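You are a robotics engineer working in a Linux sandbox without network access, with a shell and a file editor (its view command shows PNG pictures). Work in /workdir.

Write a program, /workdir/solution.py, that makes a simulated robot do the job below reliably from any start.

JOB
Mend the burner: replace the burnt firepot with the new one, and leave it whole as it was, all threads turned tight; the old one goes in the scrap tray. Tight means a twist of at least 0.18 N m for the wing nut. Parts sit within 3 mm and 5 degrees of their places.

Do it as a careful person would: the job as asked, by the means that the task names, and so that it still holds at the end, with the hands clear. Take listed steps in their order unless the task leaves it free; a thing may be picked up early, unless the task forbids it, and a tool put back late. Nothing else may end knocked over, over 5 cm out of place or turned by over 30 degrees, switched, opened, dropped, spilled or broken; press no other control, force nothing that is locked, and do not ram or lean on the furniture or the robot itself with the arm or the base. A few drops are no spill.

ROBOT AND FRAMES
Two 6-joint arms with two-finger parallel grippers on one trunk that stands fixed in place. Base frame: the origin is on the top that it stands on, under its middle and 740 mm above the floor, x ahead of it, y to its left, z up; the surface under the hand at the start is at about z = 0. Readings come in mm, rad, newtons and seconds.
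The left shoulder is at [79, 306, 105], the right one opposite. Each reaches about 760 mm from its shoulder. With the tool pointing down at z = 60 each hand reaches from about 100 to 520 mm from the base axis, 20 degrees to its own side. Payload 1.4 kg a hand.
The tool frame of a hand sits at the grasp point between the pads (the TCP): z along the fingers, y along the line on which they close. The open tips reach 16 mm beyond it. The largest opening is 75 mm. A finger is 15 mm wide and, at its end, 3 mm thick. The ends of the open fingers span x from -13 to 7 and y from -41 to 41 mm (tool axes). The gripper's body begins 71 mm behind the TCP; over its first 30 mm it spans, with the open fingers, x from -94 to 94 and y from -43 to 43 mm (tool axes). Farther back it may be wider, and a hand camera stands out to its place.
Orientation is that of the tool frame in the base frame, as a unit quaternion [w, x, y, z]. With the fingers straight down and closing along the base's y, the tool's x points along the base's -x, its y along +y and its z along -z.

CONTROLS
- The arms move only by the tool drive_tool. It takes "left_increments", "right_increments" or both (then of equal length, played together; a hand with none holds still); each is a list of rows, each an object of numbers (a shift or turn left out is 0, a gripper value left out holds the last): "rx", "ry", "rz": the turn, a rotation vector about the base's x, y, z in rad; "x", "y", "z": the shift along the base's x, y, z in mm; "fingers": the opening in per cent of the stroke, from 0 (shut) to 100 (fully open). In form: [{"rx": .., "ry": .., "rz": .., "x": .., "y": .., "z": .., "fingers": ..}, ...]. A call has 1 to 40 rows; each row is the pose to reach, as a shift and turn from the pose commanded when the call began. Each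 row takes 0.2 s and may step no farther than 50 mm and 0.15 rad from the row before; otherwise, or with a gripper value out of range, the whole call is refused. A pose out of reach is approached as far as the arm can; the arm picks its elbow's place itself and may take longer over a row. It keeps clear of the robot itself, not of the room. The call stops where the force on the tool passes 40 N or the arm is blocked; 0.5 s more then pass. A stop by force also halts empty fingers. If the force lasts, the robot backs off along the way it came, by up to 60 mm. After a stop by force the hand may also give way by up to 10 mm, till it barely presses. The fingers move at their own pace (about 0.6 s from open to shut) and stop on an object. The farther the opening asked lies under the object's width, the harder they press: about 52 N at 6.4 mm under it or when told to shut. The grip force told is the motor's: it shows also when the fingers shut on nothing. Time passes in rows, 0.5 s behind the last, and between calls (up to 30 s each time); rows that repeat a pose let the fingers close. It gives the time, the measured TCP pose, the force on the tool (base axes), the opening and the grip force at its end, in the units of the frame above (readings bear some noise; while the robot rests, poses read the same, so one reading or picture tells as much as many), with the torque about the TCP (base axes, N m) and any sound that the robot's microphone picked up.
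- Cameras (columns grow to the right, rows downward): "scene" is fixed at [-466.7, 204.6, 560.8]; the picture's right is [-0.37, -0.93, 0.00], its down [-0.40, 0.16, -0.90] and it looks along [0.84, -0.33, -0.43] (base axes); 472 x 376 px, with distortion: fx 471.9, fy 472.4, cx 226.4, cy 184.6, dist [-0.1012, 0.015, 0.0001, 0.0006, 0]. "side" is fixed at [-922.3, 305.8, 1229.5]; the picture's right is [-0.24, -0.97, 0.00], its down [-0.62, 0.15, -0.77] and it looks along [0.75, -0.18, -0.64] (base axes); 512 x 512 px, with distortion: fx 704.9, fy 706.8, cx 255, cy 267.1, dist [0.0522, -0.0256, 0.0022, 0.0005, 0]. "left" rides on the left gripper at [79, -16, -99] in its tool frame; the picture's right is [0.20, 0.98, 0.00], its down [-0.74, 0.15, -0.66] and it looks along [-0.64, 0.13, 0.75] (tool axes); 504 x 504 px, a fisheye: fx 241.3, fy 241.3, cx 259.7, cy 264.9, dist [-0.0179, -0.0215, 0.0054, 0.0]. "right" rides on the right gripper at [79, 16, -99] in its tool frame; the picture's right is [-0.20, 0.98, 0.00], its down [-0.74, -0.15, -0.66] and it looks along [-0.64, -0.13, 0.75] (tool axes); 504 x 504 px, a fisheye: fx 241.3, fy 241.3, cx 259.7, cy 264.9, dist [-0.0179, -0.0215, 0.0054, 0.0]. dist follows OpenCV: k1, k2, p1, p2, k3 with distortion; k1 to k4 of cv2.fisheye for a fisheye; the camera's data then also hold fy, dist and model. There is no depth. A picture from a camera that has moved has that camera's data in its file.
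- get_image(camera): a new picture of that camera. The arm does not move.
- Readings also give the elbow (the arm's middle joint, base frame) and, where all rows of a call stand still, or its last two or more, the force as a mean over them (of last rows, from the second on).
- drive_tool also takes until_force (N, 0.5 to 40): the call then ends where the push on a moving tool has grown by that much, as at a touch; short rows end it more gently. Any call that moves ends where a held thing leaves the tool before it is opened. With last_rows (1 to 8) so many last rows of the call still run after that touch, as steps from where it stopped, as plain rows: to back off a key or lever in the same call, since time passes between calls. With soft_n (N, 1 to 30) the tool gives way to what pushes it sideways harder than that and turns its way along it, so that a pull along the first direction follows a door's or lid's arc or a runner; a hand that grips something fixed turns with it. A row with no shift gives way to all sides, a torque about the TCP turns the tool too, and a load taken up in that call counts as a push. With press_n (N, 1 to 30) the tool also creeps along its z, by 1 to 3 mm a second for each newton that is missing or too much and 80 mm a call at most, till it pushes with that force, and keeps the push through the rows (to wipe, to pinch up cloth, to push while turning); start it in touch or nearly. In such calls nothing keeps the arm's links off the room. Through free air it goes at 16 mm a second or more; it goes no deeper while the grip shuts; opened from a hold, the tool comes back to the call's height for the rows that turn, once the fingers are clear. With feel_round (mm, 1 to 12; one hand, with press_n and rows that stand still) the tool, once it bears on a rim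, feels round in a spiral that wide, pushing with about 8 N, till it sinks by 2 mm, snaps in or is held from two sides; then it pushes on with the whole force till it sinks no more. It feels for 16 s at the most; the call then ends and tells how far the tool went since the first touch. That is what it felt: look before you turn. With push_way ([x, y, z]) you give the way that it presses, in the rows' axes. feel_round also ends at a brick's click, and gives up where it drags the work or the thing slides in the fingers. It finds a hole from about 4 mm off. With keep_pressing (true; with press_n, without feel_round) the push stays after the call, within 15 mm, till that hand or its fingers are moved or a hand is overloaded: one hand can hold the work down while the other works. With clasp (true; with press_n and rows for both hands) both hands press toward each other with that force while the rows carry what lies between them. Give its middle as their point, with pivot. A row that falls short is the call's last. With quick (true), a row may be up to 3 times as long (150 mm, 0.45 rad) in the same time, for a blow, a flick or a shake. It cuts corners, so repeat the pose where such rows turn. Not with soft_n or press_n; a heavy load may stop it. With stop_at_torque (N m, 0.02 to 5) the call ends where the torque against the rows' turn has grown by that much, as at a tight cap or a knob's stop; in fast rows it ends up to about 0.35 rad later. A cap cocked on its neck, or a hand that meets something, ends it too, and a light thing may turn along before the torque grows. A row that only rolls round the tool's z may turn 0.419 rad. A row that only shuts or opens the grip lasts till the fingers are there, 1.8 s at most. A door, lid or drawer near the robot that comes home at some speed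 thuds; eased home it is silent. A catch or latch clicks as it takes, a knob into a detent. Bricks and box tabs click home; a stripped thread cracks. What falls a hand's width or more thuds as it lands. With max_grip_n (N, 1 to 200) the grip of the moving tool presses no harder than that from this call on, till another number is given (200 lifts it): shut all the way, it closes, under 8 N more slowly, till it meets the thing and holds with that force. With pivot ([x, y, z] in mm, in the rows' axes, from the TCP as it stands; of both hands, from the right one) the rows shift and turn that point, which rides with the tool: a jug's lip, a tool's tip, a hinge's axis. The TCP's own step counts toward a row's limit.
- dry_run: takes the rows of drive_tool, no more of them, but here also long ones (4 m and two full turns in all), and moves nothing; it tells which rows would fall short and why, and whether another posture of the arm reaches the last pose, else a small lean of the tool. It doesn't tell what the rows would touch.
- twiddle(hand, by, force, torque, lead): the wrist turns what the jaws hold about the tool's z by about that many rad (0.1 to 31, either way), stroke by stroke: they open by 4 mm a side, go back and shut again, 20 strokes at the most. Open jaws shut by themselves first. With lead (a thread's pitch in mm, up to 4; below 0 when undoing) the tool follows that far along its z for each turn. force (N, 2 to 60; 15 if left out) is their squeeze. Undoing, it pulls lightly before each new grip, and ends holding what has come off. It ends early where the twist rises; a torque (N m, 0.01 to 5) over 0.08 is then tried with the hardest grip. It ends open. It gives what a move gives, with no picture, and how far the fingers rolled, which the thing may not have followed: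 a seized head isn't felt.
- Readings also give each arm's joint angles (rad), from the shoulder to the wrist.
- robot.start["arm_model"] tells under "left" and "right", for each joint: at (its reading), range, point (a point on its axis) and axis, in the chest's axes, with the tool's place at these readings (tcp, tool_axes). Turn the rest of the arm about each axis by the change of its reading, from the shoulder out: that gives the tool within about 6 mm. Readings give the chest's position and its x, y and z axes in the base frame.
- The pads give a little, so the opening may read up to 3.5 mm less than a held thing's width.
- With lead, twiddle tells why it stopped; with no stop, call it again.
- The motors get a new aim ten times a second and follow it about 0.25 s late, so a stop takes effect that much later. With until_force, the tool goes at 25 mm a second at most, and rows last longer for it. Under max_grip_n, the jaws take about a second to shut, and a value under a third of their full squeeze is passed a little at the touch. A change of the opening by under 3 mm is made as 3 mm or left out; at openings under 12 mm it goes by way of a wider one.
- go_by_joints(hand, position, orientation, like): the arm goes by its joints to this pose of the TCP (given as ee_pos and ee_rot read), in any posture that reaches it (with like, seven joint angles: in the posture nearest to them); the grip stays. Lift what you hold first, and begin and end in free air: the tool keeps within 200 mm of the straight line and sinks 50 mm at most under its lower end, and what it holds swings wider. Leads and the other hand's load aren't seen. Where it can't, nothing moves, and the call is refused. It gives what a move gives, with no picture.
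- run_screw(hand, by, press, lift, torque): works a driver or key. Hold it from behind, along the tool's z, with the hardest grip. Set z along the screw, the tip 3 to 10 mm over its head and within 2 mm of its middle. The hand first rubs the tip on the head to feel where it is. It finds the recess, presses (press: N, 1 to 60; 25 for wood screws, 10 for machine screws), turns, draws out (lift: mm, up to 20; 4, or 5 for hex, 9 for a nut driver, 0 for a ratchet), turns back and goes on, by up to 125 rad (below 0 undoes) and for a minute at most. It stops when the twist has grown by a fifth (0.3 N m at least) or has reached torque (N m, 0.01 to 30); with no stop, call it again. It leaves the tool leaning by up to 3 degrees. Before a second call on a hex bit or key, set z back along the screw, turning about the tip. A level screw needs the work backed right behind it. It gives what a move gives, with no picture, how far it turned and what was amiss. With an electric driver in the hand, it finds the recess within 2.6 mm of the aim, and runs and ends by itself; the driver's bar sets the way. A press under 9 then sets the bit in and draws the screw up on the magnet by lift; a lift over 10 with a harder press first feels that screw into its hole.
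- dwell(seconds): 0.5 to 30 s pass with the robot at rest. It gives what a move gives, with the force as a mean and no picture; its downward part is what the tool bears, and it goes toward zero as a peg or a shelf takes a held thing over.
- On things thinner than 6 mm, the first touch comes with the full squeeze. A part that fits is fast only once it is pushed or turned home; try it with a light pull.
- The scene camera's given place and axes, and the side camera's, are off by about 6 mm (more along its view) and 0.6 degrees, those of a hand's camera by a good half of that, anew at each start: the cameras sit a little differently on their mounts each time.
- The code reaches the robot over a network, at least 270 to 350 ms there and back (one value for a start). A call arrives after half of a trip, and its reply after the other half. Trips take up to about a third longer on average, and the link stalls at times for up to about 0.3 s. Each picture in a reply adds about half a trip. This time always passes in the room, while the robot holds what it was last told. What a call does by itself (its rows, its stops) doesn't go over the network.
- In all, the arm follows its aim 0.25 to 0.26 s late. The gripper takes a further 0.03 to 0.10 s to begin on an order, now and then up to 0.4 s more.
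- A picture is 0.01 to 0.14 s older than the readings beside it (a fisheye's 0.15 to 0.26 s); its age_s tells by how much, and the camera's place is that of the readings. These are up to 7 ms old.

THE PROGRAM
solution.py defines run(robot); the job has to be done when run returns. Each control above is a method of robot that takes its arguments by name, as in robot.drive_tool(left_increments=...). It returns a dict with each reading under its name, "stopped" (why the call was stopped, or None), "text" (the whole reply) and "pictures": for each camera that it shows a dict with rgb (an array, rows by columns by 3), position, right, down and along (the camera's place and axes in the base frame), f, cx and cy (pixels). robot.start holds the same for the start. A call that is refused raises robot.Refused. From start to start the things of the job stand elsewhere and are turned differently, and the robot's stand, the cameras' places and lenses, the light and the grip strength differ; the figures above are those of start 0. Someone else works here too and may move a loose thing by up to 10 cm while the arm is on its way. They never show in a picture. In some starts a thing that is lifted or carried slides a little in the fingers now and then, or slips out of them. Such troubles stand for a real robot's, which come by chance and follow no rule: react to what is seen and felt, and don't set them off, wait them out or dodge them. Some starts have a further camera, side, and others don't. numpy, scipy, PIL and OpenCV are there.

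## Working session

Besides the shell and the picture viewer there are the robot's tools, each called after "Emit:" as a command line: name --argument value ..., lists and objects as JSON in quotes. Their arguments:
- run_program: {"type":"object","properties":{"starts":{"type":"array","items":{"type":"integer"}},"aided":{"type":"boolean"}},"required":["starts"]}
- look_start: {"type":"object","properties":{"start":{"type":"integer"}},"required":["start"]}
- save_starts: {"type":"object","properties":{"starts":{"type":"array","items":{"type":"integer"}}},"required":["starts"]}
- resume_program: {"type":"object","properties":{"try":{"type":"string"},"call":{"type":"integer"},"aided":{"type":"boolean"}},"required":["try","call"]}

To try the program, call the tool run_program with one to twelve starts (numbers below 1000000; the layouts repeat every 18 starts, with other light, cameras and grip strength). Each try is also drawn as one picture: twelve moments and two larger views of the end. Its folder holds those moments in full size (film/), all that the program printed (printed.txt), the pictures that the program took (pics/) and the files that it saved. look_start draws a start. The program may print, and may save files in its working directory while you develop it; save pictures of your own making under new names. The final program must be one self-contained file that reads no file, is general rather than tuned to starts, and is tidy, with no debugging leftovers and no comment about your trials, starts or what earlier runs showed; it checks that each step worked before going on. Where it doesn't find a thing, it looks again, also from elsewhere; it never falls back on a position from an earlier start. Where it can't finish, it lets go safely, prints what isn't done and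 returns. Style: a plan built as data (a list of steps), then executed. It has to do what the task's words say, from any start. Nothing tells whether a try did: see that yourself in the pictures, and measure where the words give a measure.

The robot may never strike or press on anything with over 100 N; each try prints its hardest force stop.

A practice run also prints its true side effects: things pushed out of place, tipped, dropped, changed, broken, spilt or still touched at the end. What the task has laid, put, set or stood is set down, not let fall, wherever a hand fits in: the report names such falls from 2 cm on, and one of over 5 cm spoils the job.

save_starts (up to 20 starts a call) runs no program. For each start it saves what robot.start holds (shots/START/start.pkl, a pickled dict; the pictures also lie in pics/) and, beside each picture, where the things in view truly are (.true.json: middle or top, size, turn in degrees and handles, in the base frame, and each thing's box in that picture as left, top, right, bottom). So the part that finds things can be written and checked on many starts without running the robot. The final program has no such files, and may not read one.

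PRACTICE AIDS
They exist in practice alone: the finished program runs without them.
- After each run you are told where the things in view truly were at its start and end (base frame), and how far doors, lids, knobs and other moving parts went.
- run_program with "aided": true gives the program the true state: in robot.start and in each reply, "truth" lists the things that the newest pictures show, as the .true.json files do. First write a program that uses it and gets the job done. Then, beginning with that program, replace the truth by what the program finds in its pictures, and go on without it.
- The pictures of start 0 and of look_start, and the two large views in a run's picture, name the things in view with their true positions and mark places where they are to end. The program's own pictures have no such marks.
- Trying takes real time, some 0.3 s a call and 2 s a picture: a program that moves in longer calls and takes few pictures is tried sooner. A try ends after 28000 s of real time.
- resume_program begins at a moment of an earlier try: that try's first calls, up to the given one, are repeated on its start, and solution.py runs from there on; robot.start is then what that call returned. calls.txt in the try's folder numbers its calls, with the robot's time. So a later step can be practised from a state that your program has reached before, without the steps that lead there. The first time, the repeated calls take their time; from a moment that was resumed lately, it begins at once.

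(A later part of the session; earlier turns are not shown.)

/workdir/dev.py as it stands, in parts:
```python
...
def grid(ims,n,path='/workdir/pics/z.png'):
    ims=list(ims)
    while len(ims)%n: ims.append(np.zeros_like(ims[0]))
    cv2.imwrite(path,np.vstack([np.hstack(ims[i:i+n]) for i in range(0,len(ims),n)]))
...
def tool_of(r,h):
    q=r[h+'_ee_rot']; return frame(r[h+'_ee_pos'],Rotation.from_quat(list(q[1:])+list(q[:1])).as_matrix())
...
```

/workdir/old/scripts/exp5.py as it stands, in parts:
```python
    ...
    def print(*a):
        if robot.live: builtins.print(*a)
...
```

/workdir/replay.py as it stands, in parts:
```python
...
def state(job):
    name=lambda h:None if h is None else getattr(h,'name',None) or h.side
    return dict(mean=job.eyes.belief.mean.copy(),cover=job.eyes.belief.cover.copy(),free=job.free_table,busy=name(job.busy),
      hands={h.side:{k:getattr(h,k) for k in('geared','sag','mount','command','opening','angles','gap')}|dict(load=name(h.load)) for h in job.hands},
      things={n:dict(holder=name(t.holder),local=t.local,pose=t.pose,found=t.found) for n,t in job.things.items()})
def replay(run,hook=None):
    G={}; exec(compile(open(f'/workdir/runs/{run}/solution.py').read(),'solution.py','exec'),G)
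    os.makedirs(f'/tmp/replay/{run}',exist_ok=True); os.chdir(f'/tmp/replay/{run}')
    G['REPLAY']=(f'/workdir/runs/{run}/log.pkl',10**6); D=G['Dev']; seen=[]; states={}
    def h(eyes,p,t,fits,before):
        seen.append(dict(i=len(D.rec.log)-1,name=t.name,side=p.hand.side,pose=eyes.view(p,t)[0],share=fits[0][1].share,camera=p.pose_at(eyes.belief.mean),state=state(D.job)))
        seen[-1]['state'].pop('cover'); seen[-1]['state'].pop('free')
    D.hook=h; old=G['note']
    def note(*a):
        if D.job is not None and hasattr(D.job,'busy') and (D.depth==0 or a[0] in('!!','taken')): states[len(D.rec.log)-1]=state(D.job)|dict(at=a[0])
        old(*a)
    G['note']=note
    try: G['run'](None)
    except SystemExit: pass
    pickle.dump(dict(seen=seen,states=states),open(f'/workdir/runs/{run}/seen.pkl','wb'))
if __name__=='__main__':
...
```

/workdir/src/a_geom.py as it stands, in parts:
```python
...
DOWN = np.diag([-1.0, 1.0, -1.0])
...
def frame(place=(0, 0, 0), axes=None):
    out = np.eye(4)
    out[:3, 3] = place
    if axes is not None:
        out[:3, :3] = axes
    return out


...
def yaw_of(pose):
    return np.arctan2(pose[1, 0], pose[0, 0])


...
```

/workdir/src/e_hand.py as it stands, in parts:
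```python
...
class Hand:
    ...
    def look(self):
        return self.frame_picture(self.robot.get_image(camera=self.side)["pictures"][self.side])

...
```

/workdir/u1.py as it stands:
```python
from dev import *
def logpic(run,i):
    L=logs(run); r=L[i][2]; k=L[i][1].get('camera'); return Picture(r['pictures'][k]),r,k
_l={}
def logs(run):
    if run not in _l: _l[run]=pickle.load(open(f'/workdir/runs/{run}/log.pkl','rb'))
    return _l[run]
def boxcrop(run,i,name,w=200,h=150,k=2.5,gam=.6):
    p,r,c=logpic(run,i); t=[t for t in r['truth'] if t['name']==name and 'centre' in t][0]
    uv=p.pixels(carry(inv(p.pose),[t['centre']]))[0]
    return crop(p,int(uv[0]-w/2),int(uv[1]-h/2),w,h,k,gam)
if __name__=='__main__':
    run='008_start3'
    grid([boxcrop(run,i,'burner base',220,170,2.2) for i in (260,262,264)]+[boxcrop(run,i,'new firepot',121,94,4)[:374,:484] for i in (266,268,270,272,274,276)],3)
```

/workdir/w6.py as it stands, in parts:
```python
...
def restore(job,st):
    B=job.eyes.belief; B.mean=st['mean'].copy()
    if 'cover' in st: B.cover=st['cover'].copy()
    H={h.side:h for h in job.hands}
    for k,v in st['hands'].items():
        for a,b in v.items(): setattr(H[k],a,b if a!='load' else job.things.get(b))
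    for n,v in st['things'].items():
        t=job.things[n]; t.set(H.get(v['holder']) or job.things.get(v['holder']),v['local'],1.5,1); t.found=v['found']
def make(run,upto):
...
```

Emit:
run_program --starts '[17,19,22,24,25,26,28,30,31,32,33,34]' --aided true

```text
start 17: the simulator could not run this start; take another

start 19: the program ran to its end; ended at 316 s after 130 calls; force stops 0; side effects: none; picture: runs/013_start19/film.png
truly, at the start (base frame, mm): burner base middle [399.0, 183.0, 48.0], turned -23.0 degrees; new firepot middle [224.0, -56.0, 30.0], turned 174.0 degrees; baffle bar middle [394.0, 169.0, 92.0], turned -23.0 degrees; wing nut middle [331.0, 195.0, 98.0], turned -23.0 degrees; wing nut middle [456.0, 142.0, 98.0], turned -23.0 degrees; burnt firepot middle [394.0, 169.0, 52.0], turned -23.0 degrees; scrap tray top [430.0, -177.0, 4.0], turned 64.0 degrees; scrap tray middle [430.0, -177.0, 11.0], turned 64.0 degrees; leaflet middle [647.0, 148.0, 133.0], turned -83.0 degrees; white tile shard middle [630.0, 500.0, 9.0], turned 179.0 degrees
truly, at the end (base frame, mm): burner base middle [399.0, 183.0, 48.0], turned -23.0 degrees; new firepot middle [224.0, -56.0, 30.0], turned 174.0 degrees; baffle bar middle [394.0, 169.0, 92.0], turned -23.0 degrees; wing nut middle [221.0, 275.0, 11.0], turned -120.0 degrees; wing nut middle [456.0, 142.0, 98.0], turned -23.0 degrees; burnt firepot middle [394.0, 169.0, 52.0], turned -23.0 degrees; scrap tray top [430.0, -177.0, 4.0], turned 64.0 degrees; scrap tray middle [430.0, -177.0, 11.0], turned 64.0 degrees
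Trouble: the left arm was test drop
Trouble: no hand reaches the place of the second nut
Trouble: no hand reaches the place of the second nut
Trouble: no hand reaches the place of the second nut
Trouble: no hand reaches the place of the second nut
Trouble: no hand reaches the place of the second nut
Trouble: no hand reaches the place of the second nut
Not done: unscrew the second wing nut; lay the second wing nut aside; lay the baffle bar aside; put the burnt firepot in the scrap tray; set the new firepot in the burner; put the baffle bar back; screw the first wing nut on, tight; screw the second wing nut on, tight; take the hands clear

start 22: the program ran to its end; ended at 480 s after 210 calls; force stops 0; side effects: none; picture: runs/013_start22/film.png
truly, at the start (base frame, mm): burner base middle [175.0, 56.0, 48.0], turned -35.0 degrees; new firepot middle [366.0, 58.0, 30.0], turned -60.0 degrees; baffle bar middle [167.0, 43.0, 92.0], turned -35.0 degrees; wing nut middle [111.0, 82.0, 98.0], turned -35.0 degrees; wing nut middle [223.0, 5.0, 98.0], turned -35.0 degrees; burnt firepot middle [167.0, 43.0, 52.0], turned -35.0 degrees; scrap tray top [692.0, 88.0, 4.0], turned 101.0 degrees; leaflet middle [399.0, 327.0, 133.0], turned -13.0 degrees; scrap tray middle [692.0, 88.0, 11.0], turned 101.0 degrees
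truly, at the end (base frame, mm): burner base middle [175.0, 55.0, 48.0], turned -35.0 degrees; new firepot middle [366.0, 58.0, 30.0], turned -60.0 degrees; baffle bar middle [167.0, 43.0, 92.0], turned -35.0 degrees; wing nut middle [45.0, -76.0, 7.0], turned -170.0 degrees; wing nut middle [223.0, 5.0, 98.0], turned -35.0 degrees; burnt firepot middle [167.0, 43.0, 52.0], turned -35.0 degrees; scrap tray top [692.0, 88.0, 4.0], turned 101.0 degrees; leaflet middle [399.0, 327.0, 133.0], turned -13.0 degrees
Trouble: the left arm was test drop
Trouble: the first nut wasn't in sight
Trouble: no hand reaches the first nut
Trouble: no hand reaches the first nut
Trouble: the fingers missed the first nut
Trouble: the fingers missed the first nut
Not done: lay the first wing nut aside; unscrew the second wing nut; lay the second wing nut aside; lay the baffle bar aside; put the burnt firepot in the scrap tray; set the new firepot in the burner; put the baffle bar back; screw the first wing nut on, tight; screw the second wing nut on, tight; take the hands clear

start 24: the simulator could not run this start; take another

start 25: the program ran to its end; ended at 411 s after 154 calls; force stops 0; side effects: none; picture: runs/013_start25/film.png
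truly, at the start (base frame, mm): burner base middle [251.0, 82.0, 48.0], turned -92.0 degrees; new firepot middle [369.0, -102.0, 30.0], turned -4.0 degrees; baffle bar middle [236.0, 82.0, 92.0], turned -92.0 degrees; wing nut middle [238.0, 150.0, 98.0], turned -92.0 degrees; wing nut middle [234.0, 14.0, 98.0], turned -92.0 degrees; burnt firepot middle [236.0, 82.0, 52.0], turned -92.0 degrees; scrap tray top [510.0, -273.0, 4.0], turned 12.0 degrees; scrap tray middle [510.0, -273.0, 11.0], turned 12.0 degrees; white tile shard middle [163.0, 516.0, 9.0], turned -136.0 degrees; leaflet middle [548.0, 154.0, 133.0], turned -38.0 degrees
truly, at the end (base frame, mm): burner base middle [251.0, 82.0, 48.0], turned -92.0 degrees; new firepot middle [369.0, -102.0, 30.0], turned -4.0 degrees; baffle bar middle [236.0, 82.0, 92.0], turned -92.0 degrees; wing nut middle [238.0, 150.0, 98.0], turned -92.0 degrees; wing nut middle [256.0, -94.0, 7.0], turned -22.0 degrees; burnt firepot middle [236.0, 82.0, 52.0], turned -92.0 degrees; scrap tray top [510.0, -273.0, 4.0], turned 12.0 degrees; white tile shard middle [163.0, 516.0, 9.0], turned -136.0 degrees; scrap tray middle [510.0, -273.0, 11.0], turned 12.0 degrees; leaflet middle [548.0, 154.0, 133.0], turned -38.0 degrees
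Trouble: the left arm was test drop
Trouble: no hand reaches the first nut
Trouble: no hand reaches the first nut
Trouble: no hand reaches the first nut
Trouble: no hand reaches the first nut
Trouble: no hand reaches the first nut
Not done: lay the first wing nut aside; unscrew the second wing nut; lay the second wing nut aside; lay the baffle bar aside; put the burnt firepot in the scrap tray; set the new firepot in the burner; put the baffle bar back; screw the first wing nut on, tight; screw the second wing nut on, tight; take the hands clear

start 26: the program ran to its end; ended at 1253 s after 577 calls; force stops 0; side effects: none; picture: runs/013_start26/film.png
truly, at the start (base frame, mm): burner base middle [252.0, -53.0, 48.0], turned -46.0 degrees; new firepot middle [444.0, 173.0, 30.0], turned -95.0 degrees; baffle bar middle [242.0, -63.0, 92.0], turned -46.0 degrees; wing nut middle [194.0, -15.0, 98.0], turned -46.0 degrees; wing nut middle [289.0, -112.0, 98.0], turned -46.0 degrees; burnt firepot middle [242.0, -63.0, 52.0], turned -46.0 degrees; scrap tray top [471.0, -18.0, 4.0], turned -67.0 degrees; leaflet middle [378.0, 377.0, 133.0], turned -3.0 degrees; scrap tray middle [471.0, -18.0, 11.0], turned -67.0 degrees
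truly, at the end (base frame, mm): burner base middle [146.0, 2.0, 48.0], turned -164.0 degrees; new firepot middle [444.0, 173.0, 30.0], turned -95.0 degrees; baffle bar middle [279.0, -259.0, 10.0], turned -27.0 degrees; wing nut middle [376.0, -181.0, 11.0], turned 63.0 degrees; wing nut middle [358.0, 163.0, 7.0], turned 76.0 degrees; burnt firepot middle [639.0, -192.0, 27.0], turned 124.0 degrees; scrap tray top [471.0, -18.0, 4.0], turned -67.0 degrees; leaflet middle [378.0, 377.0, 133.0], turned -3.0 degrees
Trouble: the right arm was test drop
Trouble: the fingers missed the first nut
Trouble: the burner isn't where it was
Trouble: the fingers missed the second nut
Trouble: the right arm was stopped in row 22 (right hand): the held thing left the tool; the commanded pose is now the 
Trouble: the burner isn't where it was
Trouble: the right arm was stopped in row 25 (right hand): the held thing left the tool; the commanded pose is now the 
Trouble: the right arm was test drop
Trouble: no hand reaches the old pot
Trouble: no hand reaches the old pot
Trouble: no hand reaches the old pot
Trouble: no hand reaches the old pot
Trouble: no hand reaches the old pot
Not done: put the burnt firepot in the scrap tray; set the new firepot in the burner; put the baffle bar back; screw the first wing nut on, tight; screw the second wing nut on, tight; take the hands clear

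start 28: the program ran to its end; ended at 804 s after 386 calls; force stops 0; side effects: none; picture: runs/013_start28/film.png
truly, at the start (base frame, mm): burner base middle [272.0, 325.0, 48.0], turned -90.0 degrees; new firepot middle [408.0, 297.0, 30.0], turned -112.0 degrees; baffle bar middle [257.0, 326.0, 92.0], turned -90.0 degrees; wing nut middle [257.0, 394.0, 98.0], turned -90.0 degrees; wing nut middle [256.0, 258.0, 98.0], turned -90.0 degrees; burnt firepot middle [257.0, 326.0, 52.0], turned -90.0 degrees; scrap tray top [534.0, -29.0, 4.0], turned 13.0 degrees; leaflet middle [687.0, 374.0, 133.0], turned -100.0 degrees; scrap tray middle [534.0, -29.0, 11.0], turned 13.0 degrees
truly, at the end (base frame, mm): burner base middle [271.0, 325.0, 48.0], turned -90.0 degrees; new firepot middle [408.0, 297.0, 30.0], turned -112.0 degrees; baffle bar middle [362.0, 61.0, 10.0], turned 62.0 degrees; wing nut middle [419.0, 462.0, 11.0], turned 91.0 degrees; wing nut middle [258.0, 136.0, 11.0], turned 2.0 degrees; burnt firepot middle [536.0, -24.0, 34.0], turned -167.0 degrees; scrap tray top [534.0, -29.0, 4.0], turned 13.0 degrees
Trouble: the left arm was test drop
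Trouble: the right arm was test drop
Trouble: the old pot doesn't stand well in the tray
Trouble: the old pot doesn't stand well in the tray
Trouble: the tray wasn't in sight
Trouble: the tray wasn't in sight
Trouble: the tray wasn't in sight
Not done: put the burnt firepot in the scrap tray; set the new firepot in the burner; put the baffle bar back; screw the first wing nut on, tight; screw the second wing nut on, tight; take the hands clear

start 30: the program ran to its end; ended at 607 s after 210 calls; force stops 0; side effects: none; picture: runs/013_start30/film.png
truly, at the start (base frame, mm): burner base middle [304.0, -141.0, 48.0], turned -79.0 degrees; new firepot middle [226.0, -433.0, 30.0], turned -127.0 degrees; baffle bar middle [289.0, -144.0, 92.0], turned -79.0 degrees; wing nut middle [276.0, -77.0, 98.0], turned -79.0 degrees; wing nut middle [303.0, -211.0, 98.0], turned -79.0 degrees; burnt firepot middle [289.0, -144.0, 52.0], turned -79.0 degrees; scrap tray top [477.0, -562.0, 4.0], turned -16.0 degrees; leaflet middle [650.0, -256.0, 133.0], turned -79.0 degrees; scrap tray middle [477.0, -562.0, 11.0], turned -16.0 degrees; white tile shard middle [680.0, 250.0, 9.0], turned 179.0 degrees
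truly, at the end (base frame, mm): burner base middle [304.0, -141.0, 48.0], turned -79.0 degrees; new firepot middle [226.0, -433.0, 30.0], turned -127.0 degrees; baffle bar middle [289.0, -144.0, 92.0], turned -79.0 degrees; wing nut middle [276.0, -77.0, 104.0], turned -50.0 degrees; wing nut middle [303.0, -211.0, 98.0], turned -79.0 degrees; burnt firepot middle [289.0, -144.0, 52.0], turned -79.0 degrees; scrap tray top [477.0, -562.0, 4.0], turned -16.0 degrees; scrap tray middle [477.0, -562.0, 11.0], turned -16.0 degrees; leaflet middle [650.0, -256.0, 133.0], turned -79.0 degrees
Trouble: the right arm was test drop
Trouble: no hand reaches the first nut
Trouble: I can't find the first nut
Trouble: I can't find the first nut
Trouble: no hand reaches the first nut
Trouble: no hand reaches the first nut
Not done: lay the first wing nut aside; unscrew the second wing nut; lay the second wing nut aside; lay the baffle bar aside; put the burnt firepot in the scrap tray; set the new firepot in the burner; put the baffle bar back; screw the first wing nut on, tight; screw the second wing nut on, tight; take the hands clear

start 31: the program ran to its end; ended at 648 s after 243 calls; force stops 0; side effects: none; picture: runs/013_start31/film.png
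truly, at the start (base frame, mm): burner base middle [266.0, 36.0, 48.0], turned -77.0 degrees; new firepot middle [432.0, -92.0, 30.0], turned 93.0 degrees; baffle bar middle [251.0, 32.0, 92.0], turned -77.0 degrees; wing nut middle [236.0, 99.0, 98.0], turned -77.0 degrees; wing nut middle [266.0, -34.0, 98.0], turned -77.0 degrees; burnt firepot middle [251.0, 32.0, 52.0], turned -77.0 degrees; scrap tray top [561.0, -341.0, 4.0], turned 62.0 degrees; leaflet middle [504.0, 208.0, 133.0], turned -44.0 degrees; scrap tray middle [561.0, -341.0, 11.0], turned 62.0 degrees; white tile shard middle [233.0, 445.0, 9.0], turned -136.0 degrees
truly, at the end (base frame, mm): burner base middle [266.0, 36.0, 48.0], turned -77.0 degrees; new firepot middle [432.0, -92.0, 30.0], turned 93.0 degrees; baffle bar middle [359.0, 51.0, 10.0], turned -57.0 degrees; wing nut middle [199.0, 204.0, 11.0], turned 33.0 degrees; wing nut middle [284.0, -97.0, 11.0], turned 16.0 degrees; burnt firepot middle [251.0, 33.0, 52.0], turned -77.0 degrees; scrap tray top [561.0, -341.0, 4.0], turned 62.0 degrees; white tile shard middle [233.0, 445.0, 9.0], turned -136.0 degrees; leaflet middle [504.0, 208.0, 133.0], turned -44.0 degrees; scrap tray middle [561.0, -341.0, 11.0], turned 62.0 degrees
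Trouble: the left arm was test drop
Trouble: the left arm was test drop
Trouble: no hand reaches the bar
Trouble: no hand reaches the bar
Trouble: no hand reaches the bar
Trouble: no hand reaches the bar
Trouble: no hand reaches the bar
Not done: lay the baffle bar aside; put the burnt firepot in the scrap tray; set the new firepot in the burner; put the baffle bar back; screw the first wing nut on, tight; screw the second wing nut on, tight; take the hands clear

start 32: the program ran to its end; ended at 465 s after 182 calls; force stops 0; side effects: none; picture: runs/013_start32/film.png
truly, at the start (base frame, mm): burner base middle [210.0, -24.0, 48.0], turned -45.0 degrees; new firepot middle [273.0, -203.0, 30.0], turned 78.0 degrees; baffle bar middle [199.0, -34.0, 92.0], turned -45.0 degrees; wing nut middle [152.0, 14.0, 98.0], turned -45.0 degrees; wing nut middle [247.0, -83.0, 98.0], turned -45.0 degrees; burnt firepot middle [199.0, -34.0, 52.0], turned -45.0 degrees; scrap tray top [432.0, -88.0, 4.0], turned -7.0 degrees; leaflet middle [543.0, 197.0, 133.0], turned -49.0 degrees; scrap tray middle [432.0, -88.0, 11.0], turned -7.0 degrees; white tile shard middle [163.0, 516.0, 9.0], turned -136.0 degrees
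truly, at the end (base frame, mm): burner base middle [210.0, -24.0, 48.0], turned -45.0 degrees; new firepot middle [273.0, -203.0, 30.0], turned 78.0 degrees; baffle bar middle [199.0, -34.0, 92.0], turned -45.0 degrees; wing nut middle [93.0, 48.0, 7.0], turned -132.0 degrees; wing nut middle [247.0, -83.0, 98.0], turned -45.0 degrees; burnt firepot middle [199.0, -34.0, 52.0], turned -45.0 degrees; scrap tray top [432.0, -88.0, 4.0], turned -7.0 degrees; leaflet middle [543.0, 197.0, 133.0], turned -49.0 degrees; white tile shard middle [163.0, 516.0, 9.0], turned -136.0 degrees; scrap tray middle [432.0, -88.0, 11.0], turned -7.0 degrees
Trouble: the left arm was test drop
Trouble: the fingers missed the first nut
Trouble: no hand reaches the first nut
Trouble: no hand reaches the first nut
Trouble: no hand reaches the first nut
Trouble: no hand reaches the first nut
Not done: lay the first wing nut aside; unscrew the second wing nut; lay the second wing nut aside; lay the baffle bar aside; put the burnt firepot in the scrap tray; set the new firepot in the burner; put the baffle bar back; screw the first wing nut on, tight; screw the second wing nut on, tight; take the hands clear

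start 33: the program ran to its end; ended at 696 s after 253 calls; force stops 0; side effects: none; picture: runs/013_start33/film.png
truly, at the start (base frame, mm): burner base middle [235.0, 47.0, 48.0], turned -93.0 degrees; new firepot middle [236.0, -277.0, 30.0], turned 133.0 degrees; baffle bar middle [220.0, 48.0, 92.0], turned -93.0 degrees; wing nut middle [223.0, 116.0, 98.0], turned -93.0 degrees; wing nut middle [217.0, -20.0, 98.0], turned -93.0 degrees; burnt firepot middle [220.0, 48.0, 52.0], turned -93.0 degrees; scrap tray top [424.0, -283.0, 4.0], turned 171.0 degrees; scrap tray middle [424.0, -283.0, 11.0], turned 171.0 degrees; leaflet middle [528.0, 121.0, 133.0], turned -43.0 degrees; white tile shard middle [163.0, 516.0, 9.0], turned -136.0 degrees
truly, at the end (base frame, mm): burner base middle [235.0, 47.0, 48.0], turned -93.0 degrees; new firepot middle [236.0, -277.0, 30.0], turned 133.0 degrees; baffle bar middle [344.0, 154.0, 10.0], turned 122.0 degrees; wing nut middle [214.0, 243.0, 11.0], turned 57.0 degrees; wing nut middle [353.0, -86.0, 11.0], turned -84.0 degrees; burnt firepot middle [220.0, 48.0, 52.0], turned -93.0 degrees; scrap tray top [424.0, -283.0, 4.0], turned 171.0 degrees; scrap tray middle [424.0, -283.0, 11.0], turned 171.0 degrees; leaflet middle [545.0, 127.0, 133.0], turned -47.0 degrees
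Trouble: the right arm was test drop
Trouble: the left arm was test drop
Trouble: the left arm was test drop
Trouble: no hand reaches the bar
Trouble: no hand reaches the bar
Trouble: no hand reaches the bar
Trouble: no hand reaches the bar
Trouble: no hand reaches the bar
Not done: lay the baffle bar aside; put the burnt firepot in the scrap tray; set the new firepot in the burner; put the baffle bar back; screw the first wing nut on, tight; screw the second wing nut on, tight; take the hands clear

start 34: the program ran to its end; ended at 783 s after 340 calls; force stops 1, the hardest at 44 N; side effects: none; picture: runs/013_start34/film.png
truly, at the start (base frame, mm): burner base middle [324.0, -146.0, 48.0], turned -81.0 degrees; new firepot middle [352.0, -353.0, 30.0], turned -116.0 degrees; baffle bar middle [309.0, -148.0, 92.0], turned -81.0 degrees; wing nut middle [299.0, -81.0, 98.0], turned -81.0 degrees; wing nut middle [320.0, -215.0, 98.0], turned -81.0 degrees; burnt firepot middle [309.0, -148.0, 52.0], turned -81.0 degrees; scrap tray top [338.0, -577.0, 4.0], turned 23.0 degrees; leaflet middle [698.0, -225.0, 133.0], turned -92.0 degrees; white tile shard middle [680.0, 250.0, 9.0], turned 179.0 degrees; scrap tray middle [338.0, -577.0, 11.0], turned 23.0 degrees
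truly, at the end (base frame, mm): burner base middle [298.0, -19.0, 48.0], turned 77.0 degrees; new firepot middle [352.0, -353.0, 30.0], turned -116.0 degrees; baffle bar middle [313.0, -24.0, 92.0], turned 77.0 degrees; wing nut middle [328.0, -84.0, 61.0], turned -43.0 degrees; wing nut middle [395.0, 156.0, 11.0], turned 152.0 degrees; burnt firepot middle [313.0, -23.0, 52.0], turned 77.0 degrees; scrap tray top [338.0, -577.0, 4.0], turned 23.0 degrees; scrap tray middle [338.0, -577.0, 11.0], turned 23.0 degrees
Trouble: the right arm was test drop
Trouble: the fingers missed the first nut
Trouble: the burner isn't where it was
Trouble: the fingers missed the second nut
Trouble: the fingers missed the second nut
Trouble: the fingers missed the second nut
Trouble: the second nut wasn't in sight
Trouble: no hand reaches the second nut
Trouble: no hand reaches the second nut
Trouble: no hand reaches the second nut
Trouble: no hand reaches the second nut
Trouble: the right arm was stopped in row 2 (right hand): the force on the tool passed its limit at 44 N (the readings 
Trouble: no hand reaches the second nut
Not done: lay the second wing nut aside; lay the baffle bar aside; put the burnt firepot in the scrap tray; set the new firepot in the burner; put the baffle bar back; screw the first wing nut on, tight; screw the second wing nut on, tight; take the hands clear
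```

```bash
cd /workdir; for s in 19 22 25 30 31 32 33; do echo "== $s"; grep -E "TESTDROP|track_down|!!" runs/013_start$s/notes.txt | sed -E 's/ +/ /g; s/Trouble//' | cut -c1-150 | awk '!/reach 200/ || NR<4' | head -9; done
```

```text
== 19
70 201 TESTDROP first nut [328.5 196.4 123.6 52.3 0.9] in burner [-70.2 0.2 122.7 75.5 0.5]
72 205 !! ('the left arm was test drop')
82 219 track_down first nut True reach 200 [329.7 195.6 93.3 -126.9 1.9] inb [-68 0 104] lie (0, 0) err [-1 1 0 0] tilt0 cpu7.1
88 238 track_down first nut True reach 50 [329.5 196.0 93.9 -127.4 1.3] inb [-69 0 104] lie (0, 0) err [-1 1 1 -0] tilt0 cpu8.0
117 296 !! ('no hand reaches the place of the second nut')
119 299 !! ('no hand reaches the place of the second nut')
121 302 !! ('no hand reaches the place of the second nut')
123 304 !! ('no hand reaches the place of the second nut')
125 307 !! ('no hand reaches the place of the second nut')
== 22
73 199 TESTDROP first nut [101.8 84.1 152.0 -5.6 0.7] in burner [-67.0 -0.6 148.4 30.4 0.2]
75 202 !! ('the left arm was test drop')
85 216 track_down first nut True reach 200 [36.1 -65.8 -7.0 177.7 31.0] inb [-30 -164 -3] lie (0, 0) err [-12 5 -4 -12] tilt116 cpu5.0
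91 233 track_down first nut True reach 50 [34.7 -47.8 27.2 79.8 79.3] inb [-33 -141 24] lie (88, 0) err [0 25 22 70] tilt116 cpu4.1
95 247 !! ("the first nut wasn't in sight")
107 275 track_down first nut True reach 50 [41.7 -65.4 13.9 -1.3 101.5] inb [-21 -165 6] lie (88, 0) err [-3 -0 5 -11] tilt116 cpu2.0
107 275 !! ('no hand reaches the first nut')
117 303 track_down first nut True reach 50 [41.2 -62.6 9.0 8.5 115.9] inb [-23 -161 -1] lie (116, 0) err [-2 4 -3 -2] tilt116 cpu3.5
117 303 !! ('no hand reaches the first nut')
== 25
77 204 TESTDROP first nut [248.4 -14.1 130.0 13.9 1.9] in burner [-91.7 -5.0 128.9 -73.6 1.9]
79 208 !! ('the left arm was test drop')
89 221 track_down first nut True reach 200 [271.9 -90.9 -2.4 -22.0 63.5] inb [-176 -27 1] lie (88, 0) err [11 -6 -4 0] tilt90 cpu6.2
95 240 track_down first nut True reach 50 [269.8 -90.0 6.4 -25.0 93.9] inb [-176 -25 4] lie (88, 0) err [9 -6 -1 -3] tilt90 cpu6.7
95 240 !! ('no hand reaches the first nut')
109 281 track_down first nut True reach 50 [269.3 -89.8 6.6 -24.1 91.9] inb [-175 -25 5] lie (88, 0) err [9 -6 -1 -2] tilt90 cpu5.1
109 281 !! ('no hand reaches the first nut')
123 318 track_down first nut True reach 50 [267.7 -89.8 7.3 -22.6 92.2] inb [-175 -24 6] lie (88, 0) err [7 -6 -0 -1] tilt90 cpu7.0
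123 318 !! ('no hand reaches the first nut')
== 30
72 201 TESTDROP first nut [271.7 -74.1 147.6 121.9 1.4] in burner [-69.0 1.0 147.1 -158.6 1.2]
74 204 !! ('the right arm was test drop')
84 218 track_down first nut True reach 200 [226.4 -126.7 40.0 -79.1 5.6] inb [-25 -54 51] lie (0, 0) err [-50 -50 -53 -29] tilt0 cpu5.9
90 236 track_down first nut False reach 50 [226.4 -126.7 40.0 -79.1 5.6] inb [-25 -54 51] lie (0, 0) err [-50 -50 -53 -29] tilt0 cpu6.8
108 279 track_down first nut True reach 420 [224.9 -116.1 30.9 -80.2 11.5] inb [-38 -53 41] lie (0, 0) err [-52 -37 -62 -30] tilt0 cpu18.8
114 311 track_down first nut True reach 50 [223.2 -97.2 0.0 -78.5 0.0] inb [-54 -50 11] lie (0, 0) err [-53 -20 -93 -29] tilt0 cpu5.9
114 311 !! ('no hand reaches the first nut')
140 375 track_down first nut False reach 420 [223.2 -97.2 0.0 -78.5 0.0] inb [-54 -50 11] lie (0, 0) err [-53 -20 -93 -29] tilt0 cpu23.1
140 375 !! ("I can't find the first nut")
== 31
136 374 TESTDROP second nut [253.5 -45.6 144.3 11.7 3.5] in burner [72.7 1.0 141.7 92.0 3.4]
138 378 !! ('the left arm was test drop')
148 392 track_down second nut True reach 200 [266.3 -106.2 0.0 -166.8 0.0] inb [134 4 8] lie (0, 0) err [-18 -9 0 -3] tilt0 cpu7.1
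154 412 track_down second nut True reach 50 [267.1 -106.7 0.0 -166.5 0.0] inb [134 5 8] lie (0, 0) err [-17 -10 0 -3] tilt0 cpu4.5
166 433 TESTDROP bar [241.4 22.2 121.3 -80.4 0.7] in burner [2.7 0.3 119.1 0.1 0.6]
168 437 !! ('the left arm was test drop')
184 473 track_down bar True reach 50 [348.7 38.3 0.0 120.3 0.0] inb [4 109 8] lie (0, 0) err [-10 -13 0 -3] tilt0 cpu8.3
184 473 !! ('no hand reaches the bar')
198 515 track_down bar True reach 50 [348.4 38.5 0.0 120.3 0.0] inb [4 109 9] lie (0, 0) err [-11 -12 0 -3] tilt0 cpu6.0
== 32
72 197 TESTDROP first nut [176.6 29.4 130.4 -1.8 0.7] in burner [-67.7 25.1 128.2 44.1 0.7]
74 200 !! ('the left arm was test drop')
84 214 track_down first nut True reach 200 [106.6 70.5 22.7 -8.9 178.4] inb [-146 4 9] lie (180, 0) cpu5.6
91 237 track_down first nut True reach 50 [107.3 74.2 32.4 172.0 179.4] inb [-148 7 19] lie (180, 0) cpu7.0
116 277 !! ('the fingers missed the first nut')
133 318 track_down first nut True reach 50 [106.7 43.4 14.3 -132.8 94.5] inb [-138 -15 9] lie (88, 0) err [6 3 6 -1] tilt90 cpu5.0
133 318 !! ('no hand reaches the first nut')
149 362 track_down first nut True reach 50 [108.2 36.9 10.9 -131.0 92.3] inb [-132 -19 6] lie (88, 0) err [7 -4 3 1] tilt90 cpu7.5
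149 362 !! ('no hand reaches the first nut')
== 33
71 202 TESTDROP first nut [354.9 -85.9 63.3 95.1 0.3] in burner [-128.5 -140.3 61.9 8.3 0.4]
73 206 !! ('the right arm was test drop')
83 220 track_down first nut True reach 200 [355.0 -87.5 0.0 -84.3 0.0] inb [-130 -141 10] lie (0, 0) err [2 -1 0 -0] tilt0 cpu7.2
89 240 track_down first nut True reach 50 [354.4 -86.4 0.0 -84.4 0.0] inb [-129 -140 10] lie (0, 0) err [1 -0 0 -0] tilt0 cpu4.5
141 397 TESTDROP second nut [226.5 235.8 109.3 55.0 0.7] in burner [193.1 15.0 108.2 -30.9 1.0]
143 400 !! ('the left arm was test drop')
159 436 track_down second nut True reach 50 [225.7 237.8 0.0 55.5 0.0] inb [195 15 10] lie (0, 0) err [12 -5 0 -1] tilt0 cpu5.6
173 463 TESTDROP bar [252.0 64.6 310.9 89.5 36.2] in burner [23.8 -20.8 310.4 3.2 36.3]
175 466 !! ('the left arm was test drop')
```

```bash
cd /workdir && for s in 26 28 34; do echo "== $s"; grep -E "TESTDROP|track_down|!!| tip " runs/013_start$s/notes.txt | sed -E 's/ +/ /g; s/Trouble//' | cut -c1-150 | awk '!/reach 200/' | head -16; done
```

```text
== 26
79 211 TESTDROP first nut [194.8 -22.1 137.3 138.1 0.7] in burner [-66.4 -2.1 136.3 -173.9 0.5]
81 215 !! ('the right arm was test drop')
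97 247 track_down first nut True reach 50 [195.4 -20.8 93.7 -38.5 0.8] inb [-67 -0 104] lie (0, 0) err [1 -7 1 -3] tilt0 cpu5.6
111 282 !! ('the fingers missed the first nut')
116 290 !! ("the burner isn't where it was")
201 500 !! ('the fingers missed the second nut')
223 544 !! ('the right arm was stopped in row 22 (right hand): the held thing left the tool; the commanded pose is now the measured one')
228 551 !! ("the burner isn't where it was")
244 582 !! ('the right arm was stopped in row 25 (right hand): the held thing left the tool; the commanded pose is now the measured one')
326 714 TESTDROP old pot [279.5 29.4 117.3 -25.1 7.1] in burner [133.1 -8.2 117.0 -38.2 7.1]
328 717 !! ('the right arm was test drop')
344 752 track_down old pot True reach 50 [345.4 39.4 22.5 130.8 80.2] inb [226 -1 27] lie (95, 0) err [10 -17 1 -3] tilt81 cpu7.7
359 778 tip old pot
386 832 track_down old pot True reach 50 [530.8 -275.6 19.6 90.3 81.0] inb [335 -371 28] lie (95, 0) err [-7 -31 -3 -3] tilt81 cpu5.8
401 856 tip old pot
425 905 track_down old pot True reach 50 [543.5 -269.5 20.9 143.2 81.0] inb [343 -342 29] lie (95, 0) err [-5 -30 -1 -3] tilt81 cpu6.3
== 28
162 402 TESTDROP bar [272.4 315.3 139.6 -92.6 3.8] in burner [3.4 -3.2 137.6 -0.0 4.0]
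164 406 !! ('the left arm was test drop')
180 444 track_down bar True reach 50 [264.3 301.5 83.6 80.5 0.1] inb [17 -10 92] lie (0, 0) err [18 -6 2 -2] tilt0 cpu8.3
225 520 TESTDROP old pot [269.1 308.8 73.5 -92.3 1.8] in burner [10.0 -3.2 70.7 -0.1 2.1]
227 524 !! ('the right arm was test drop')
245 570 track_down old pot True reach 50 [275.6 309.2 40.6 87.5 19.5] inb [-1 3 66] lie (0, 0) err [19 -7 2 -3] tilt19 cpu7.8
282 630 !! ("the old pot doesn't stand well in the tray")
298 667 track_down old pot True reach 50 [545.3 -48.3 0.0 -18.7 0.0] inb [357 287 32] lie (0, 0) err [5 -17 -4 -2] tilt0 cpu6.8
332 721 !! ("the old pot doesn't stand well in the tray")
351 747 !! ("the tray wasn't in sight")
369 774 !! ("the tray wasn't in sight")
383 796 !! ("the tray wasn't in sight")
== 34
69 191 TESTDROP first nut [286.2 -83.4 115.7 118.4 0.4] in burner [-66.8 -1.6 114.0 -160.0 0.3]
71 194 !! ('the right arm was test drop')
88 228 track_down first nut True reach 50 [287.2 -82.1 93.9 119.4 1.1] inb [-68 -0 103] lie (0, 0) err [-12 -1 1 -2] tilt0 cpu4.1
102 260 !! ('the fingers missed the first nut')
107 268 !! ("the burner isn't where it was")
198 476 !! ('the fingers missed the second nut')
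214 506 !! ('the fingers missed the second nut')
235 551 !! ('the fingers missed the second nut')
245 568 !! ("the second nut wasn't in sight")
259 601 track_down second nut True reach 50 [322.2 -93.5 48.9 -48.4 1.4] inb [56 29 59] lie (0, 0) err [-7 -9 -1 -5] tilt0 cpu6.2
259 601 !! ('no hand reaches the second nut')
273 639 track_down second nut True reach 50 [323.0 -92.8 49.7 -46.6 0.6] inb [55 29 60] lie (0, 0) err [-6 -9 -0 -4] tilt0 cpu4.3
273 639 !! ('no hand reaches the second nut')
287 673 track_down second nut True reach 50 [323.3 -93.6 50.5 -46.6 3.8] inb [56 29 61] lie (0, 0) err [-6 -9 1 -4] tilt0 cpu4.1
287 673 !! ('no hand reaches the second nut')
301 708 track_down second nut True reach 50 [323.0 -93.5 50.0 -46.3 1.5] inb [56 29 60] lie (0, 0) err [-6 -9 0 -3] tilt0 cpu4.1
```

```bash
cd /workdir && export OMP_NUM_THREADS=1 OPENBLAS_NUM_THREADS=1; sed -i "s/found=t.found) for n,t/found=t.found,lie=t.lies.index(t.lie) if t.lies else 0) for n,t/" replay.py; sed -i "s/t.found=v\['found'\]/t.found=v['found']; t.lie=t.lies[v.get('lie',0)] if t.lies else None/" w6.py
python3 - <<'E'
s=open('/workdir/replay.py').read()
s=s.replace("a[0] in('!!','taken')","a[0] in('!!','taken','search','track_down','tip')").replace("    G['note']=note\n","""    G['note']=note; td=G['Eyes'].track_down; tracks=[]
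    def td2(self,pictures,part,reach):
        tracks.append(dict(i=len(D.rec.log)-1,name=part.name,reach=reach,state=state(D.job),colours=list(part.colours),pictures=[(p.call,p.hand.side,p.geared,p.gap) for p in pictures]))
        return td(self,pictures,part,reach)
    G['Eyes'].track_down=td2; look=G['Hand'].look
    def look2(self):
        p=look(self); p.call=len(D.rec.log)-1; p.geared=self.geared; p.gap=self.gap; return p
    G['Hand'].look=look2
""").replace("dict(seen=seen,states=states)","dict(seen=seen,states=states,tracks=tracks)")
open('/workdir/replay.py','w').write(s)
E
(python3 replay.py 013_start19 013_start22 013_start25 013_start26 013_start28 > /tmp/r1.txt 2>&1 &  python3 replay.py 013_start30 013_start31 013_start32 013_start33 013_start34 > /tmp/r2.txt 2>&1 &) ; sed -n 1,200p runs/013_start19/notes.txt | grep -E "ways|discover|second|unscrew" | cut -c1-170 | head -20; grep -A12 -m1 "^201 \|^19[0-9] .*unscrew" runs/013_start26/notes.txt | head -0; awk '$1>=97 && $1<=118' runs/013_start26/notes.txt | grep -vE " way | reach " | sed -E 's/ +/ /g' | cut -c1-150
```

```text
21 42  discover burner True [396.8 171.0 0.6 -22.7 0.2] err [4 2 0 0] tilt0 cpu4.7
21 42  discover tray True [426.7 -174.2 -0.6 64.1 0.2] err [-3 3 -10 0] tilt0 
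21 42  discover new pot True [221.7 -53.8 -1.5 -6.3 0.0] err [-2 2 -2 -0] tilt0 cpu3.5
21 42 unscrew first nut
21 42   ways l1.0/0 l1.0/0 l1.9/4 
25 61   ways l0.0/0 l0.0/0 l0.9/4 
75 209 unscrew first nut
88 238   ways l0.0/0 l0.0/0 l0.9/4 
91 251   ways l0.0/0 l0.0/0 l0.9/4 
106 277  ways l0.0/0 l0.0/0 l0.9/4 
117 296 unscrew second nut
117 296  come_to_nut second nut 0.26
117 296    !! Trouble('no hand reaches the place of the second nut')
119 299 unscrew second nut
119 299  come_to_nut second nut 0.26
119 299    !! Trouble('no hand reaches the place of the second nut')
121 302 unscrew second nut
121 302  come_to_nut second nut 0.26
121 302    !! Trouble('no hand reaches the place of the second nut')
123 304 unscrew second nut
97 247 set_nut 92.68 gap 75.0 tq 0.08 F[3 4 3] err [1 -6 1 -3] tilt0 
97 247 come_to_nut first nut 0.26
97 247 ways r0.0/0 r0.0/0 r0.9/4 
97 247 come_to right burner 65 55.00
100 259 see burner OK ex0.69/333/c1 d [-0.6 -0.3 -1.9 0.1 0.2 -0.1] at [240.0 -71.1 -0.4 -48.1 0.3] err [-1 -8 -1 -2] tilt0 
100 259 ways r0.0/0 r0.0/0 r0.9/4 
100 259 come_to right burner 45
102 262 see burner OK ex0.80/390/c0 d [0.1 -0.6 1.2 -0.2 -0.1 0.1] at [239.9 -71.1 0.4 -48.1 0.2] err [-1 -8 -0 -2] tilt0 
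102 262 come_to right burner 45
104 267 see burner OK ex0.70/266/c0 d [0.6 0.0 -0.1 -0.0 -0.1 0.1] at [240.0 -71.3 0.3 -48.0 0.2] err [-1 -8 -0 -2] tilt0 
105 267 see first nut OK ex0.67/42/c2 d [-0.1 0.1 0.1 -0.0 -0.0 0.6] loc [-68.0 0.0 92.8 10.1 0.0] err [1 -7 1 -2] tilt0 
105 267 set_nut 92.79 gap 55.0 tq 0.05 F[-2 -4 -3] err [1 -7 1 -2] tilt0 
105 267 come_to right burner 35
107 270 see burner OK ex0.69/253/c1 d [-0.5 0.7 0.9 0.0 0.1 0.1] at [240.1 -71.1 0.8 -48.0 0.2] err [-1 -8 0 -2] tilt0 
107 270 aim right burner 1.50
109 272 see burner OK ex0.67/241/c0 d [0.0 -0.2 -0.3 0.0 0.1 0.0] at [240.1 -71.3 0.7 -48.0 0.3] err [-1 -8 0 -2] tilt0 
111 282 !! Trouble('the fingers missed the first nut')
111 282 recover
114 288 unscrew first nut
114 288 come_to_nut first nut 0.26
114 288 ways r0.0/0 r0.0/0 r0.9/4 
114 288 come_to right burner 65 55.00
116 290 see burner OK ex0.10/49/c3 el0.71/281/c0/0.88 d [-101.6 42.6 -0.8 0.0 0.0 -46.7] at [203.9 32.5 0.1 -94.6 0.2] err [3 -7 -0 -2] tilt0 
116 290 !! Trouble("the burner isn't where it was")
116 290 recover
118 294 unscrew first nut
118 294 come_to_nut first nut 0.26
118 294 ways l1.0/0 l1.0/0 l1.9/4 
118 294 come_to left burner 65 55.00
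```

```bash
cd /workdir && export OMP_NUM_THREADS=1 OPENBLAS_NUM_THREADS=1; python3 - <<'E'
from u1 import *
def dump(run,a,b,h):
    L=logs(run)
    for i in range(a,b):
        n,k,r=L[i]
        tr=[(t['name'][:6],np.round(t['centre']).astype(int).tolist(),round(t['yaw']),t['tilt']) for t in r.get('truth',[]) if t['name'] in('wing nut','burner base') and 'centre' in t]
        if n=='drive_tool':
            T=tool_of(r,h); print(i,r['t'],len(k[h+'_increments']),T[:3,3].round(),round(np.degrees(yaw_of(T@frame(axes=DOWN)))),'gap',r[h+'_finger_gap'],'F',np.round(r[h+'_force']),np.round(r[h+'_ft_torque'],2),tr[:2])
dump('013_start26',108,114,'right'); print(); dump('013_start34',99,104,'right'); print(); dump('013_start19',101,107,'left')
E
cat runs/013_start26/calls.txt | sed -n 110,114p | cut -c1-200
```

```text
108 272.2 2 [188.  -7. 129.] -23 gap 55.0 F [1. 2. 2.] [-0.02  0.02 -0.05] [('burner', [252, -53, 48], -46, 0), ('wing n', [194, -14, 104], 144, 0)]
110 274.2 2 [189.  -7. 116.] -24 gap 55.0 F [2. 4. 3.] [-0.06  0.   -0.03] [('burner', [252, -53, 48], -46, 0), ('wing n', [194, -14, 104], 144, 0)]
111 282.4 35 [187. -18. 112.] 148 gap 21.8 F [2. 2. 1.] [-0.21  0.23 -0.94] [('burner', [186, 40, 48], 87, 0), ('wing n', [198, -28, 104], -80, 0)]
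112 283.7 2 [187. -19. 112.] 147 gap 21.6 F [0. 2. 0.] [-0.55  0.18 -0.43] [('burner', [186, 40, 48], 87, 0), ('wing n', [198, -28, 104], -80, 0)]
113 285.2 2 [187. -18. 112.] 148 gap 54.6 F [2. 2. 1.] [-0.01  0.06 -0.05] [('burner', [186, 40, 48], 87, 0), ('wing n', [198, -28, 104], -80, 0)]

99 249.7 2 [295. -71. 129.] -46 gap 54.9 F [4. 2. 2.] [-0.05  0.04 -0.01] [('burner', [324, -146, 48], -81, 0), ('wing n', [299, -81, 104], -59, 0)]
101 251.7 2 [295. -70. 114.] -46 gap 54.9 F [2. 1. 1.] [0.   0.03 0.01] [('burner', [324, -146, 48], -81, 0), ('wing n', [299, -81, 104], -59, 0)]
102 260.1 36 [293. -77. 114.] 127 gap 17.5 F [4. 5. 4.] [-0.53  0.4  -1.12] [('burner', [306, -20, 48], 71, 0), ('wing n', [298, -90, 104], 95, 0)]
103 261.3 2 [293. -78. 114.] 124 gap 16.8 F [ 2.  1. -0.] [-0.46  0.42 -0.63] [('burner', [306, -20, 48], 71, 0), ('wing n', [298, -90, 104], 95, 0)]

101 269.7 2 [331. 191. 114.] 67 gap 55.0 F [1. 1. 2.] [-0.02  0.01  0.03] [('burner', [399, 183, 48], -23, 0), ('wing n', [331, 195, 104], 53, 0)]
102 271.6 3 [330. 192. 112.] 68 gap 13.4 F [ 3. -1.  0.] [ 0.02  0.   -0.06] [('burner', [399, 183, 48], -23, 0), ('wing n', [331, 195, 104], 53, 0)]
103 272.9 2 [332. 192. 122.] 68 gap 13.3 F [-1. -1. -2.] [ 0.01 -0.1  -0.02] [('burner', [399, 183, 48], -23, 0), ('wing n', [333, 195, 114], 53, 0)]
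104 274.8 5 [332. 192. 132.] 68 gap 13.3 F [-1.  1. -4.] [ 0.01 -0.06  0.02] [('burner', [399, 183, 48], -23, 0), ('wing n', [332, 195, 124], 53, 0)]
106 276.9 2 [331. 192. 151.] 68 gap 13.3 F [-3. -0. -2.] [ 0.   -0.05 -0.01] [('burner', [399, 183, 48], -23, 0), ('wing n', [332, 195, 143], 53, 0)]
110 274.2 s drive_tool
111 282.4 s drive_tool
112 283.7 s drive_tool
113 285.2 s drive_tool
114 287.5 s drive_tool
```

```bash
cd /workdir && export OMP_NUM_THREADS=1 OPENBLAS_NUM_THREADS=1; python3 - <<'E'
from u1 import *
L=logs('013_start26'); ims=[]
for i in range(352,378):
    n,k,r=L[i]
    tr=[(np.round(t['centre']).astype(int).tolist(),round(t['yaw']),t['tilt']) for t in r.get('truth',[]) if t['name']=='burnt firepot' and 'centre' in t]
    if n=='drive_tool':
        h='left' if 'left_increments' in k else 'right'; T=tool_of(r,h); print(i,h[0],T[:3,3].round(),T[:3,2].round(2),'gap',r[h+'_finger_gap'],np.round(r[h+'_force']),tr)
    else: ims.append(cv2.resize(r['pictures'][k['camera']]['rgb'][:,:,::-1],(330,330))); print(i,'pic')
grid(ims[-3:],3)
E
cat /tmp/r1.txt /tmp/r2.txt
```

```text
352 r [350.  81.  64.] [ 0.12  0.18 -0.98] gap 75.0 [ 1. -0.  1.] [([358, 76, 27], 134, 81)]
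353 r [352.  79.  60.] [ 0.12  0.18 -0.98] gap 75.0 [-3. -1.  0.] [([358, 76, 27], 134, 81)]
354 pic
355 r [352.  79.  60.] [ 0.12  0.18 -0.98] gap 67.1 [1. 2. 1.] [([358, 76, 27], 134, 81)]
356 r [353.  79.  61.] [ 0.12  0.18 -0.98] gap 59.6 [1. 1. 2.] [([358, 76, 27], 134, 81)]
357 r [349.  75.  92.] [ 0.11  0.16 -0.98] gap 59.6 [-4. -3. -4.] [([355, 72, 58], 134, 82)]
358 pic
359 r [346.  70. 106.] [ 0.09  0.13 -0.99] gap 59.6 [-7. -6. -7.] [([351, 66, 72], 134, 84)]
360 r [ 502. -253.   92.] [ 0.87  0.08 -0.48] gap 59.6 [-0.  0. -1.] [([526, -249, 65], 93, 32)]
361 pic
362 r [ 503. -253.   63.] [ 0.88  0.08 -0.46] gap 59.6 [ 0. -0.  1.] [([528, -250, 37], 93, 30)]
363 r [ 500. -250.   63.] [ 0.89  0.08 -0.45] gap 59.6 [ 4. -1. -5.] [([526, -248, 36], 93, 30)]
364 r [ 497. -250.   64.] [ 0.89  0.08 -0.45] gap 59.6 [ 3. -0. -3.] [([522, -248, 37], 93, 29)]
365 r [ 497. -249.   69.] [ 0.9   0.08 -0.43] gap 59.6 [ 5.  1. -6.] [([522, -247, 43], 93, 28)]
366 r [ 498. -251.   66.] [ 0.91  0.08 -0.41] gap 59.6 [-0.  1. -0.] [([525, -247, 42], 93, 27)]
367 r [ 497. -249.   61.] [ 0.91  0.08 -0.41] gap 59.6 [ 2. -1. -1.] [([524, -247, 36], 93, 27)]
368 r [ 498. -249.   60.] [ 0.91  0.08 -0.4 ] gap 59.6 [-2.  0.  1.] [([525, -246, 36], 93, 26)]
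369 r [ 501. -250.   60.] [ 0.92  0.08 -0.39] gap 59.6 [ 2. -1. -1.] [([528, -246, 36], 93, 25)]
370 r [ 501. -248.   60.] [ 0.92  0.08 -0.38] gap 59.6 [-2. -1. -2.] [([528, -246, 36], 93, 25)]
371 r [ 503. -248.   66.] [ 0.93  0.08 -0.36] gap 74.8 [-0. -0. -3.] [([527, -246, 36], 93, 24)]
372 r [ 468. -251.  112.] [ 0.96  0.09 -0.27] gap 74.8 [ 4.  0. -2.] [([567, -244, 27], 93, 81)]
373 pic
374 r [ 449. -253.  136.] [ 0.97  0.09 -0.22] gap 74.8 [ 4.  0. -2.] [([567, -244, 27], 93, 81)]
375 r [ 532. -243.  199.] [ 0.28  0.01 -0.96] gap 74.8 [-5. -1. -2.] [([567, -244, 27], 93, 81)]
376 pic
377 r [ 536. -244.  197.] [ 0.46  0.07 -0.88] gap 74.8 [-9. -1. -6.] [([567, -244, 27], 93, 81)]
Trouble: the first nut has left the fingers
CRASH t.get_image(camera=self.side)["pictures"][self.side])
                              ~~~~~~~~~~~~~~~~~~~~^^^^^^^^^^^^^^^^^^
  File "solution.py", line 2113, in call
    assert self.old[i][0]==name,(i,name,self.old[i][0])
           ^^^^^^^^^^^^^^^^^^^^
AssertionError: (77, 'get_image', 'drive_tool')

013_start19 done
Trouble: the left arm was test drop
CRASH t.get_image(camera=self.side)["pictures"][self.side])
                              ~~~~~~~~~~~~~~~~~~~~^^^^^^^^^^^^^^^^^^
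  File "solution.py", line 2113, in call
    assert self.old[i][0]==name,(i,name,self.old[i][0])
           ^^^^^^^^^^^^^^^^^^^^
AssertionError: (80, 'get_image', 'drive_tool')

013_start22 done
CRASH t.get_image(camera=self.side)["pictures"][self.side])
                              ~~~~~~~~~~~~~~~~~~~~^^^^^^^^^^^^^^^^^^
  File "solution.py", line 2113, in call
    assert self.old[i][0]==name,(i,name,self.old[i][0])
           ^^^^^^^^^^^^^^^^^^^^
AssertionError: (73, 'get_image', 'drive_tool')

013_start30 done
CRASH ments": increments}, **options))
              ~~~~~~~~~~~~~~~~~~~~~^^^^^^^^^^^^^^^^^^^^^^^^^^^^^^^^^^^^^^^^^^^^^^^^^^^^^^
  File "solution.py", line 2113, in call
    assert self.old[i][0]==name,(i,name,self.old[i][0])
           ^^^^^^^^^^^^^^^^^^^^
AssertionError: (73, 'drive_tool', 'get_image')

013_start31 done
```

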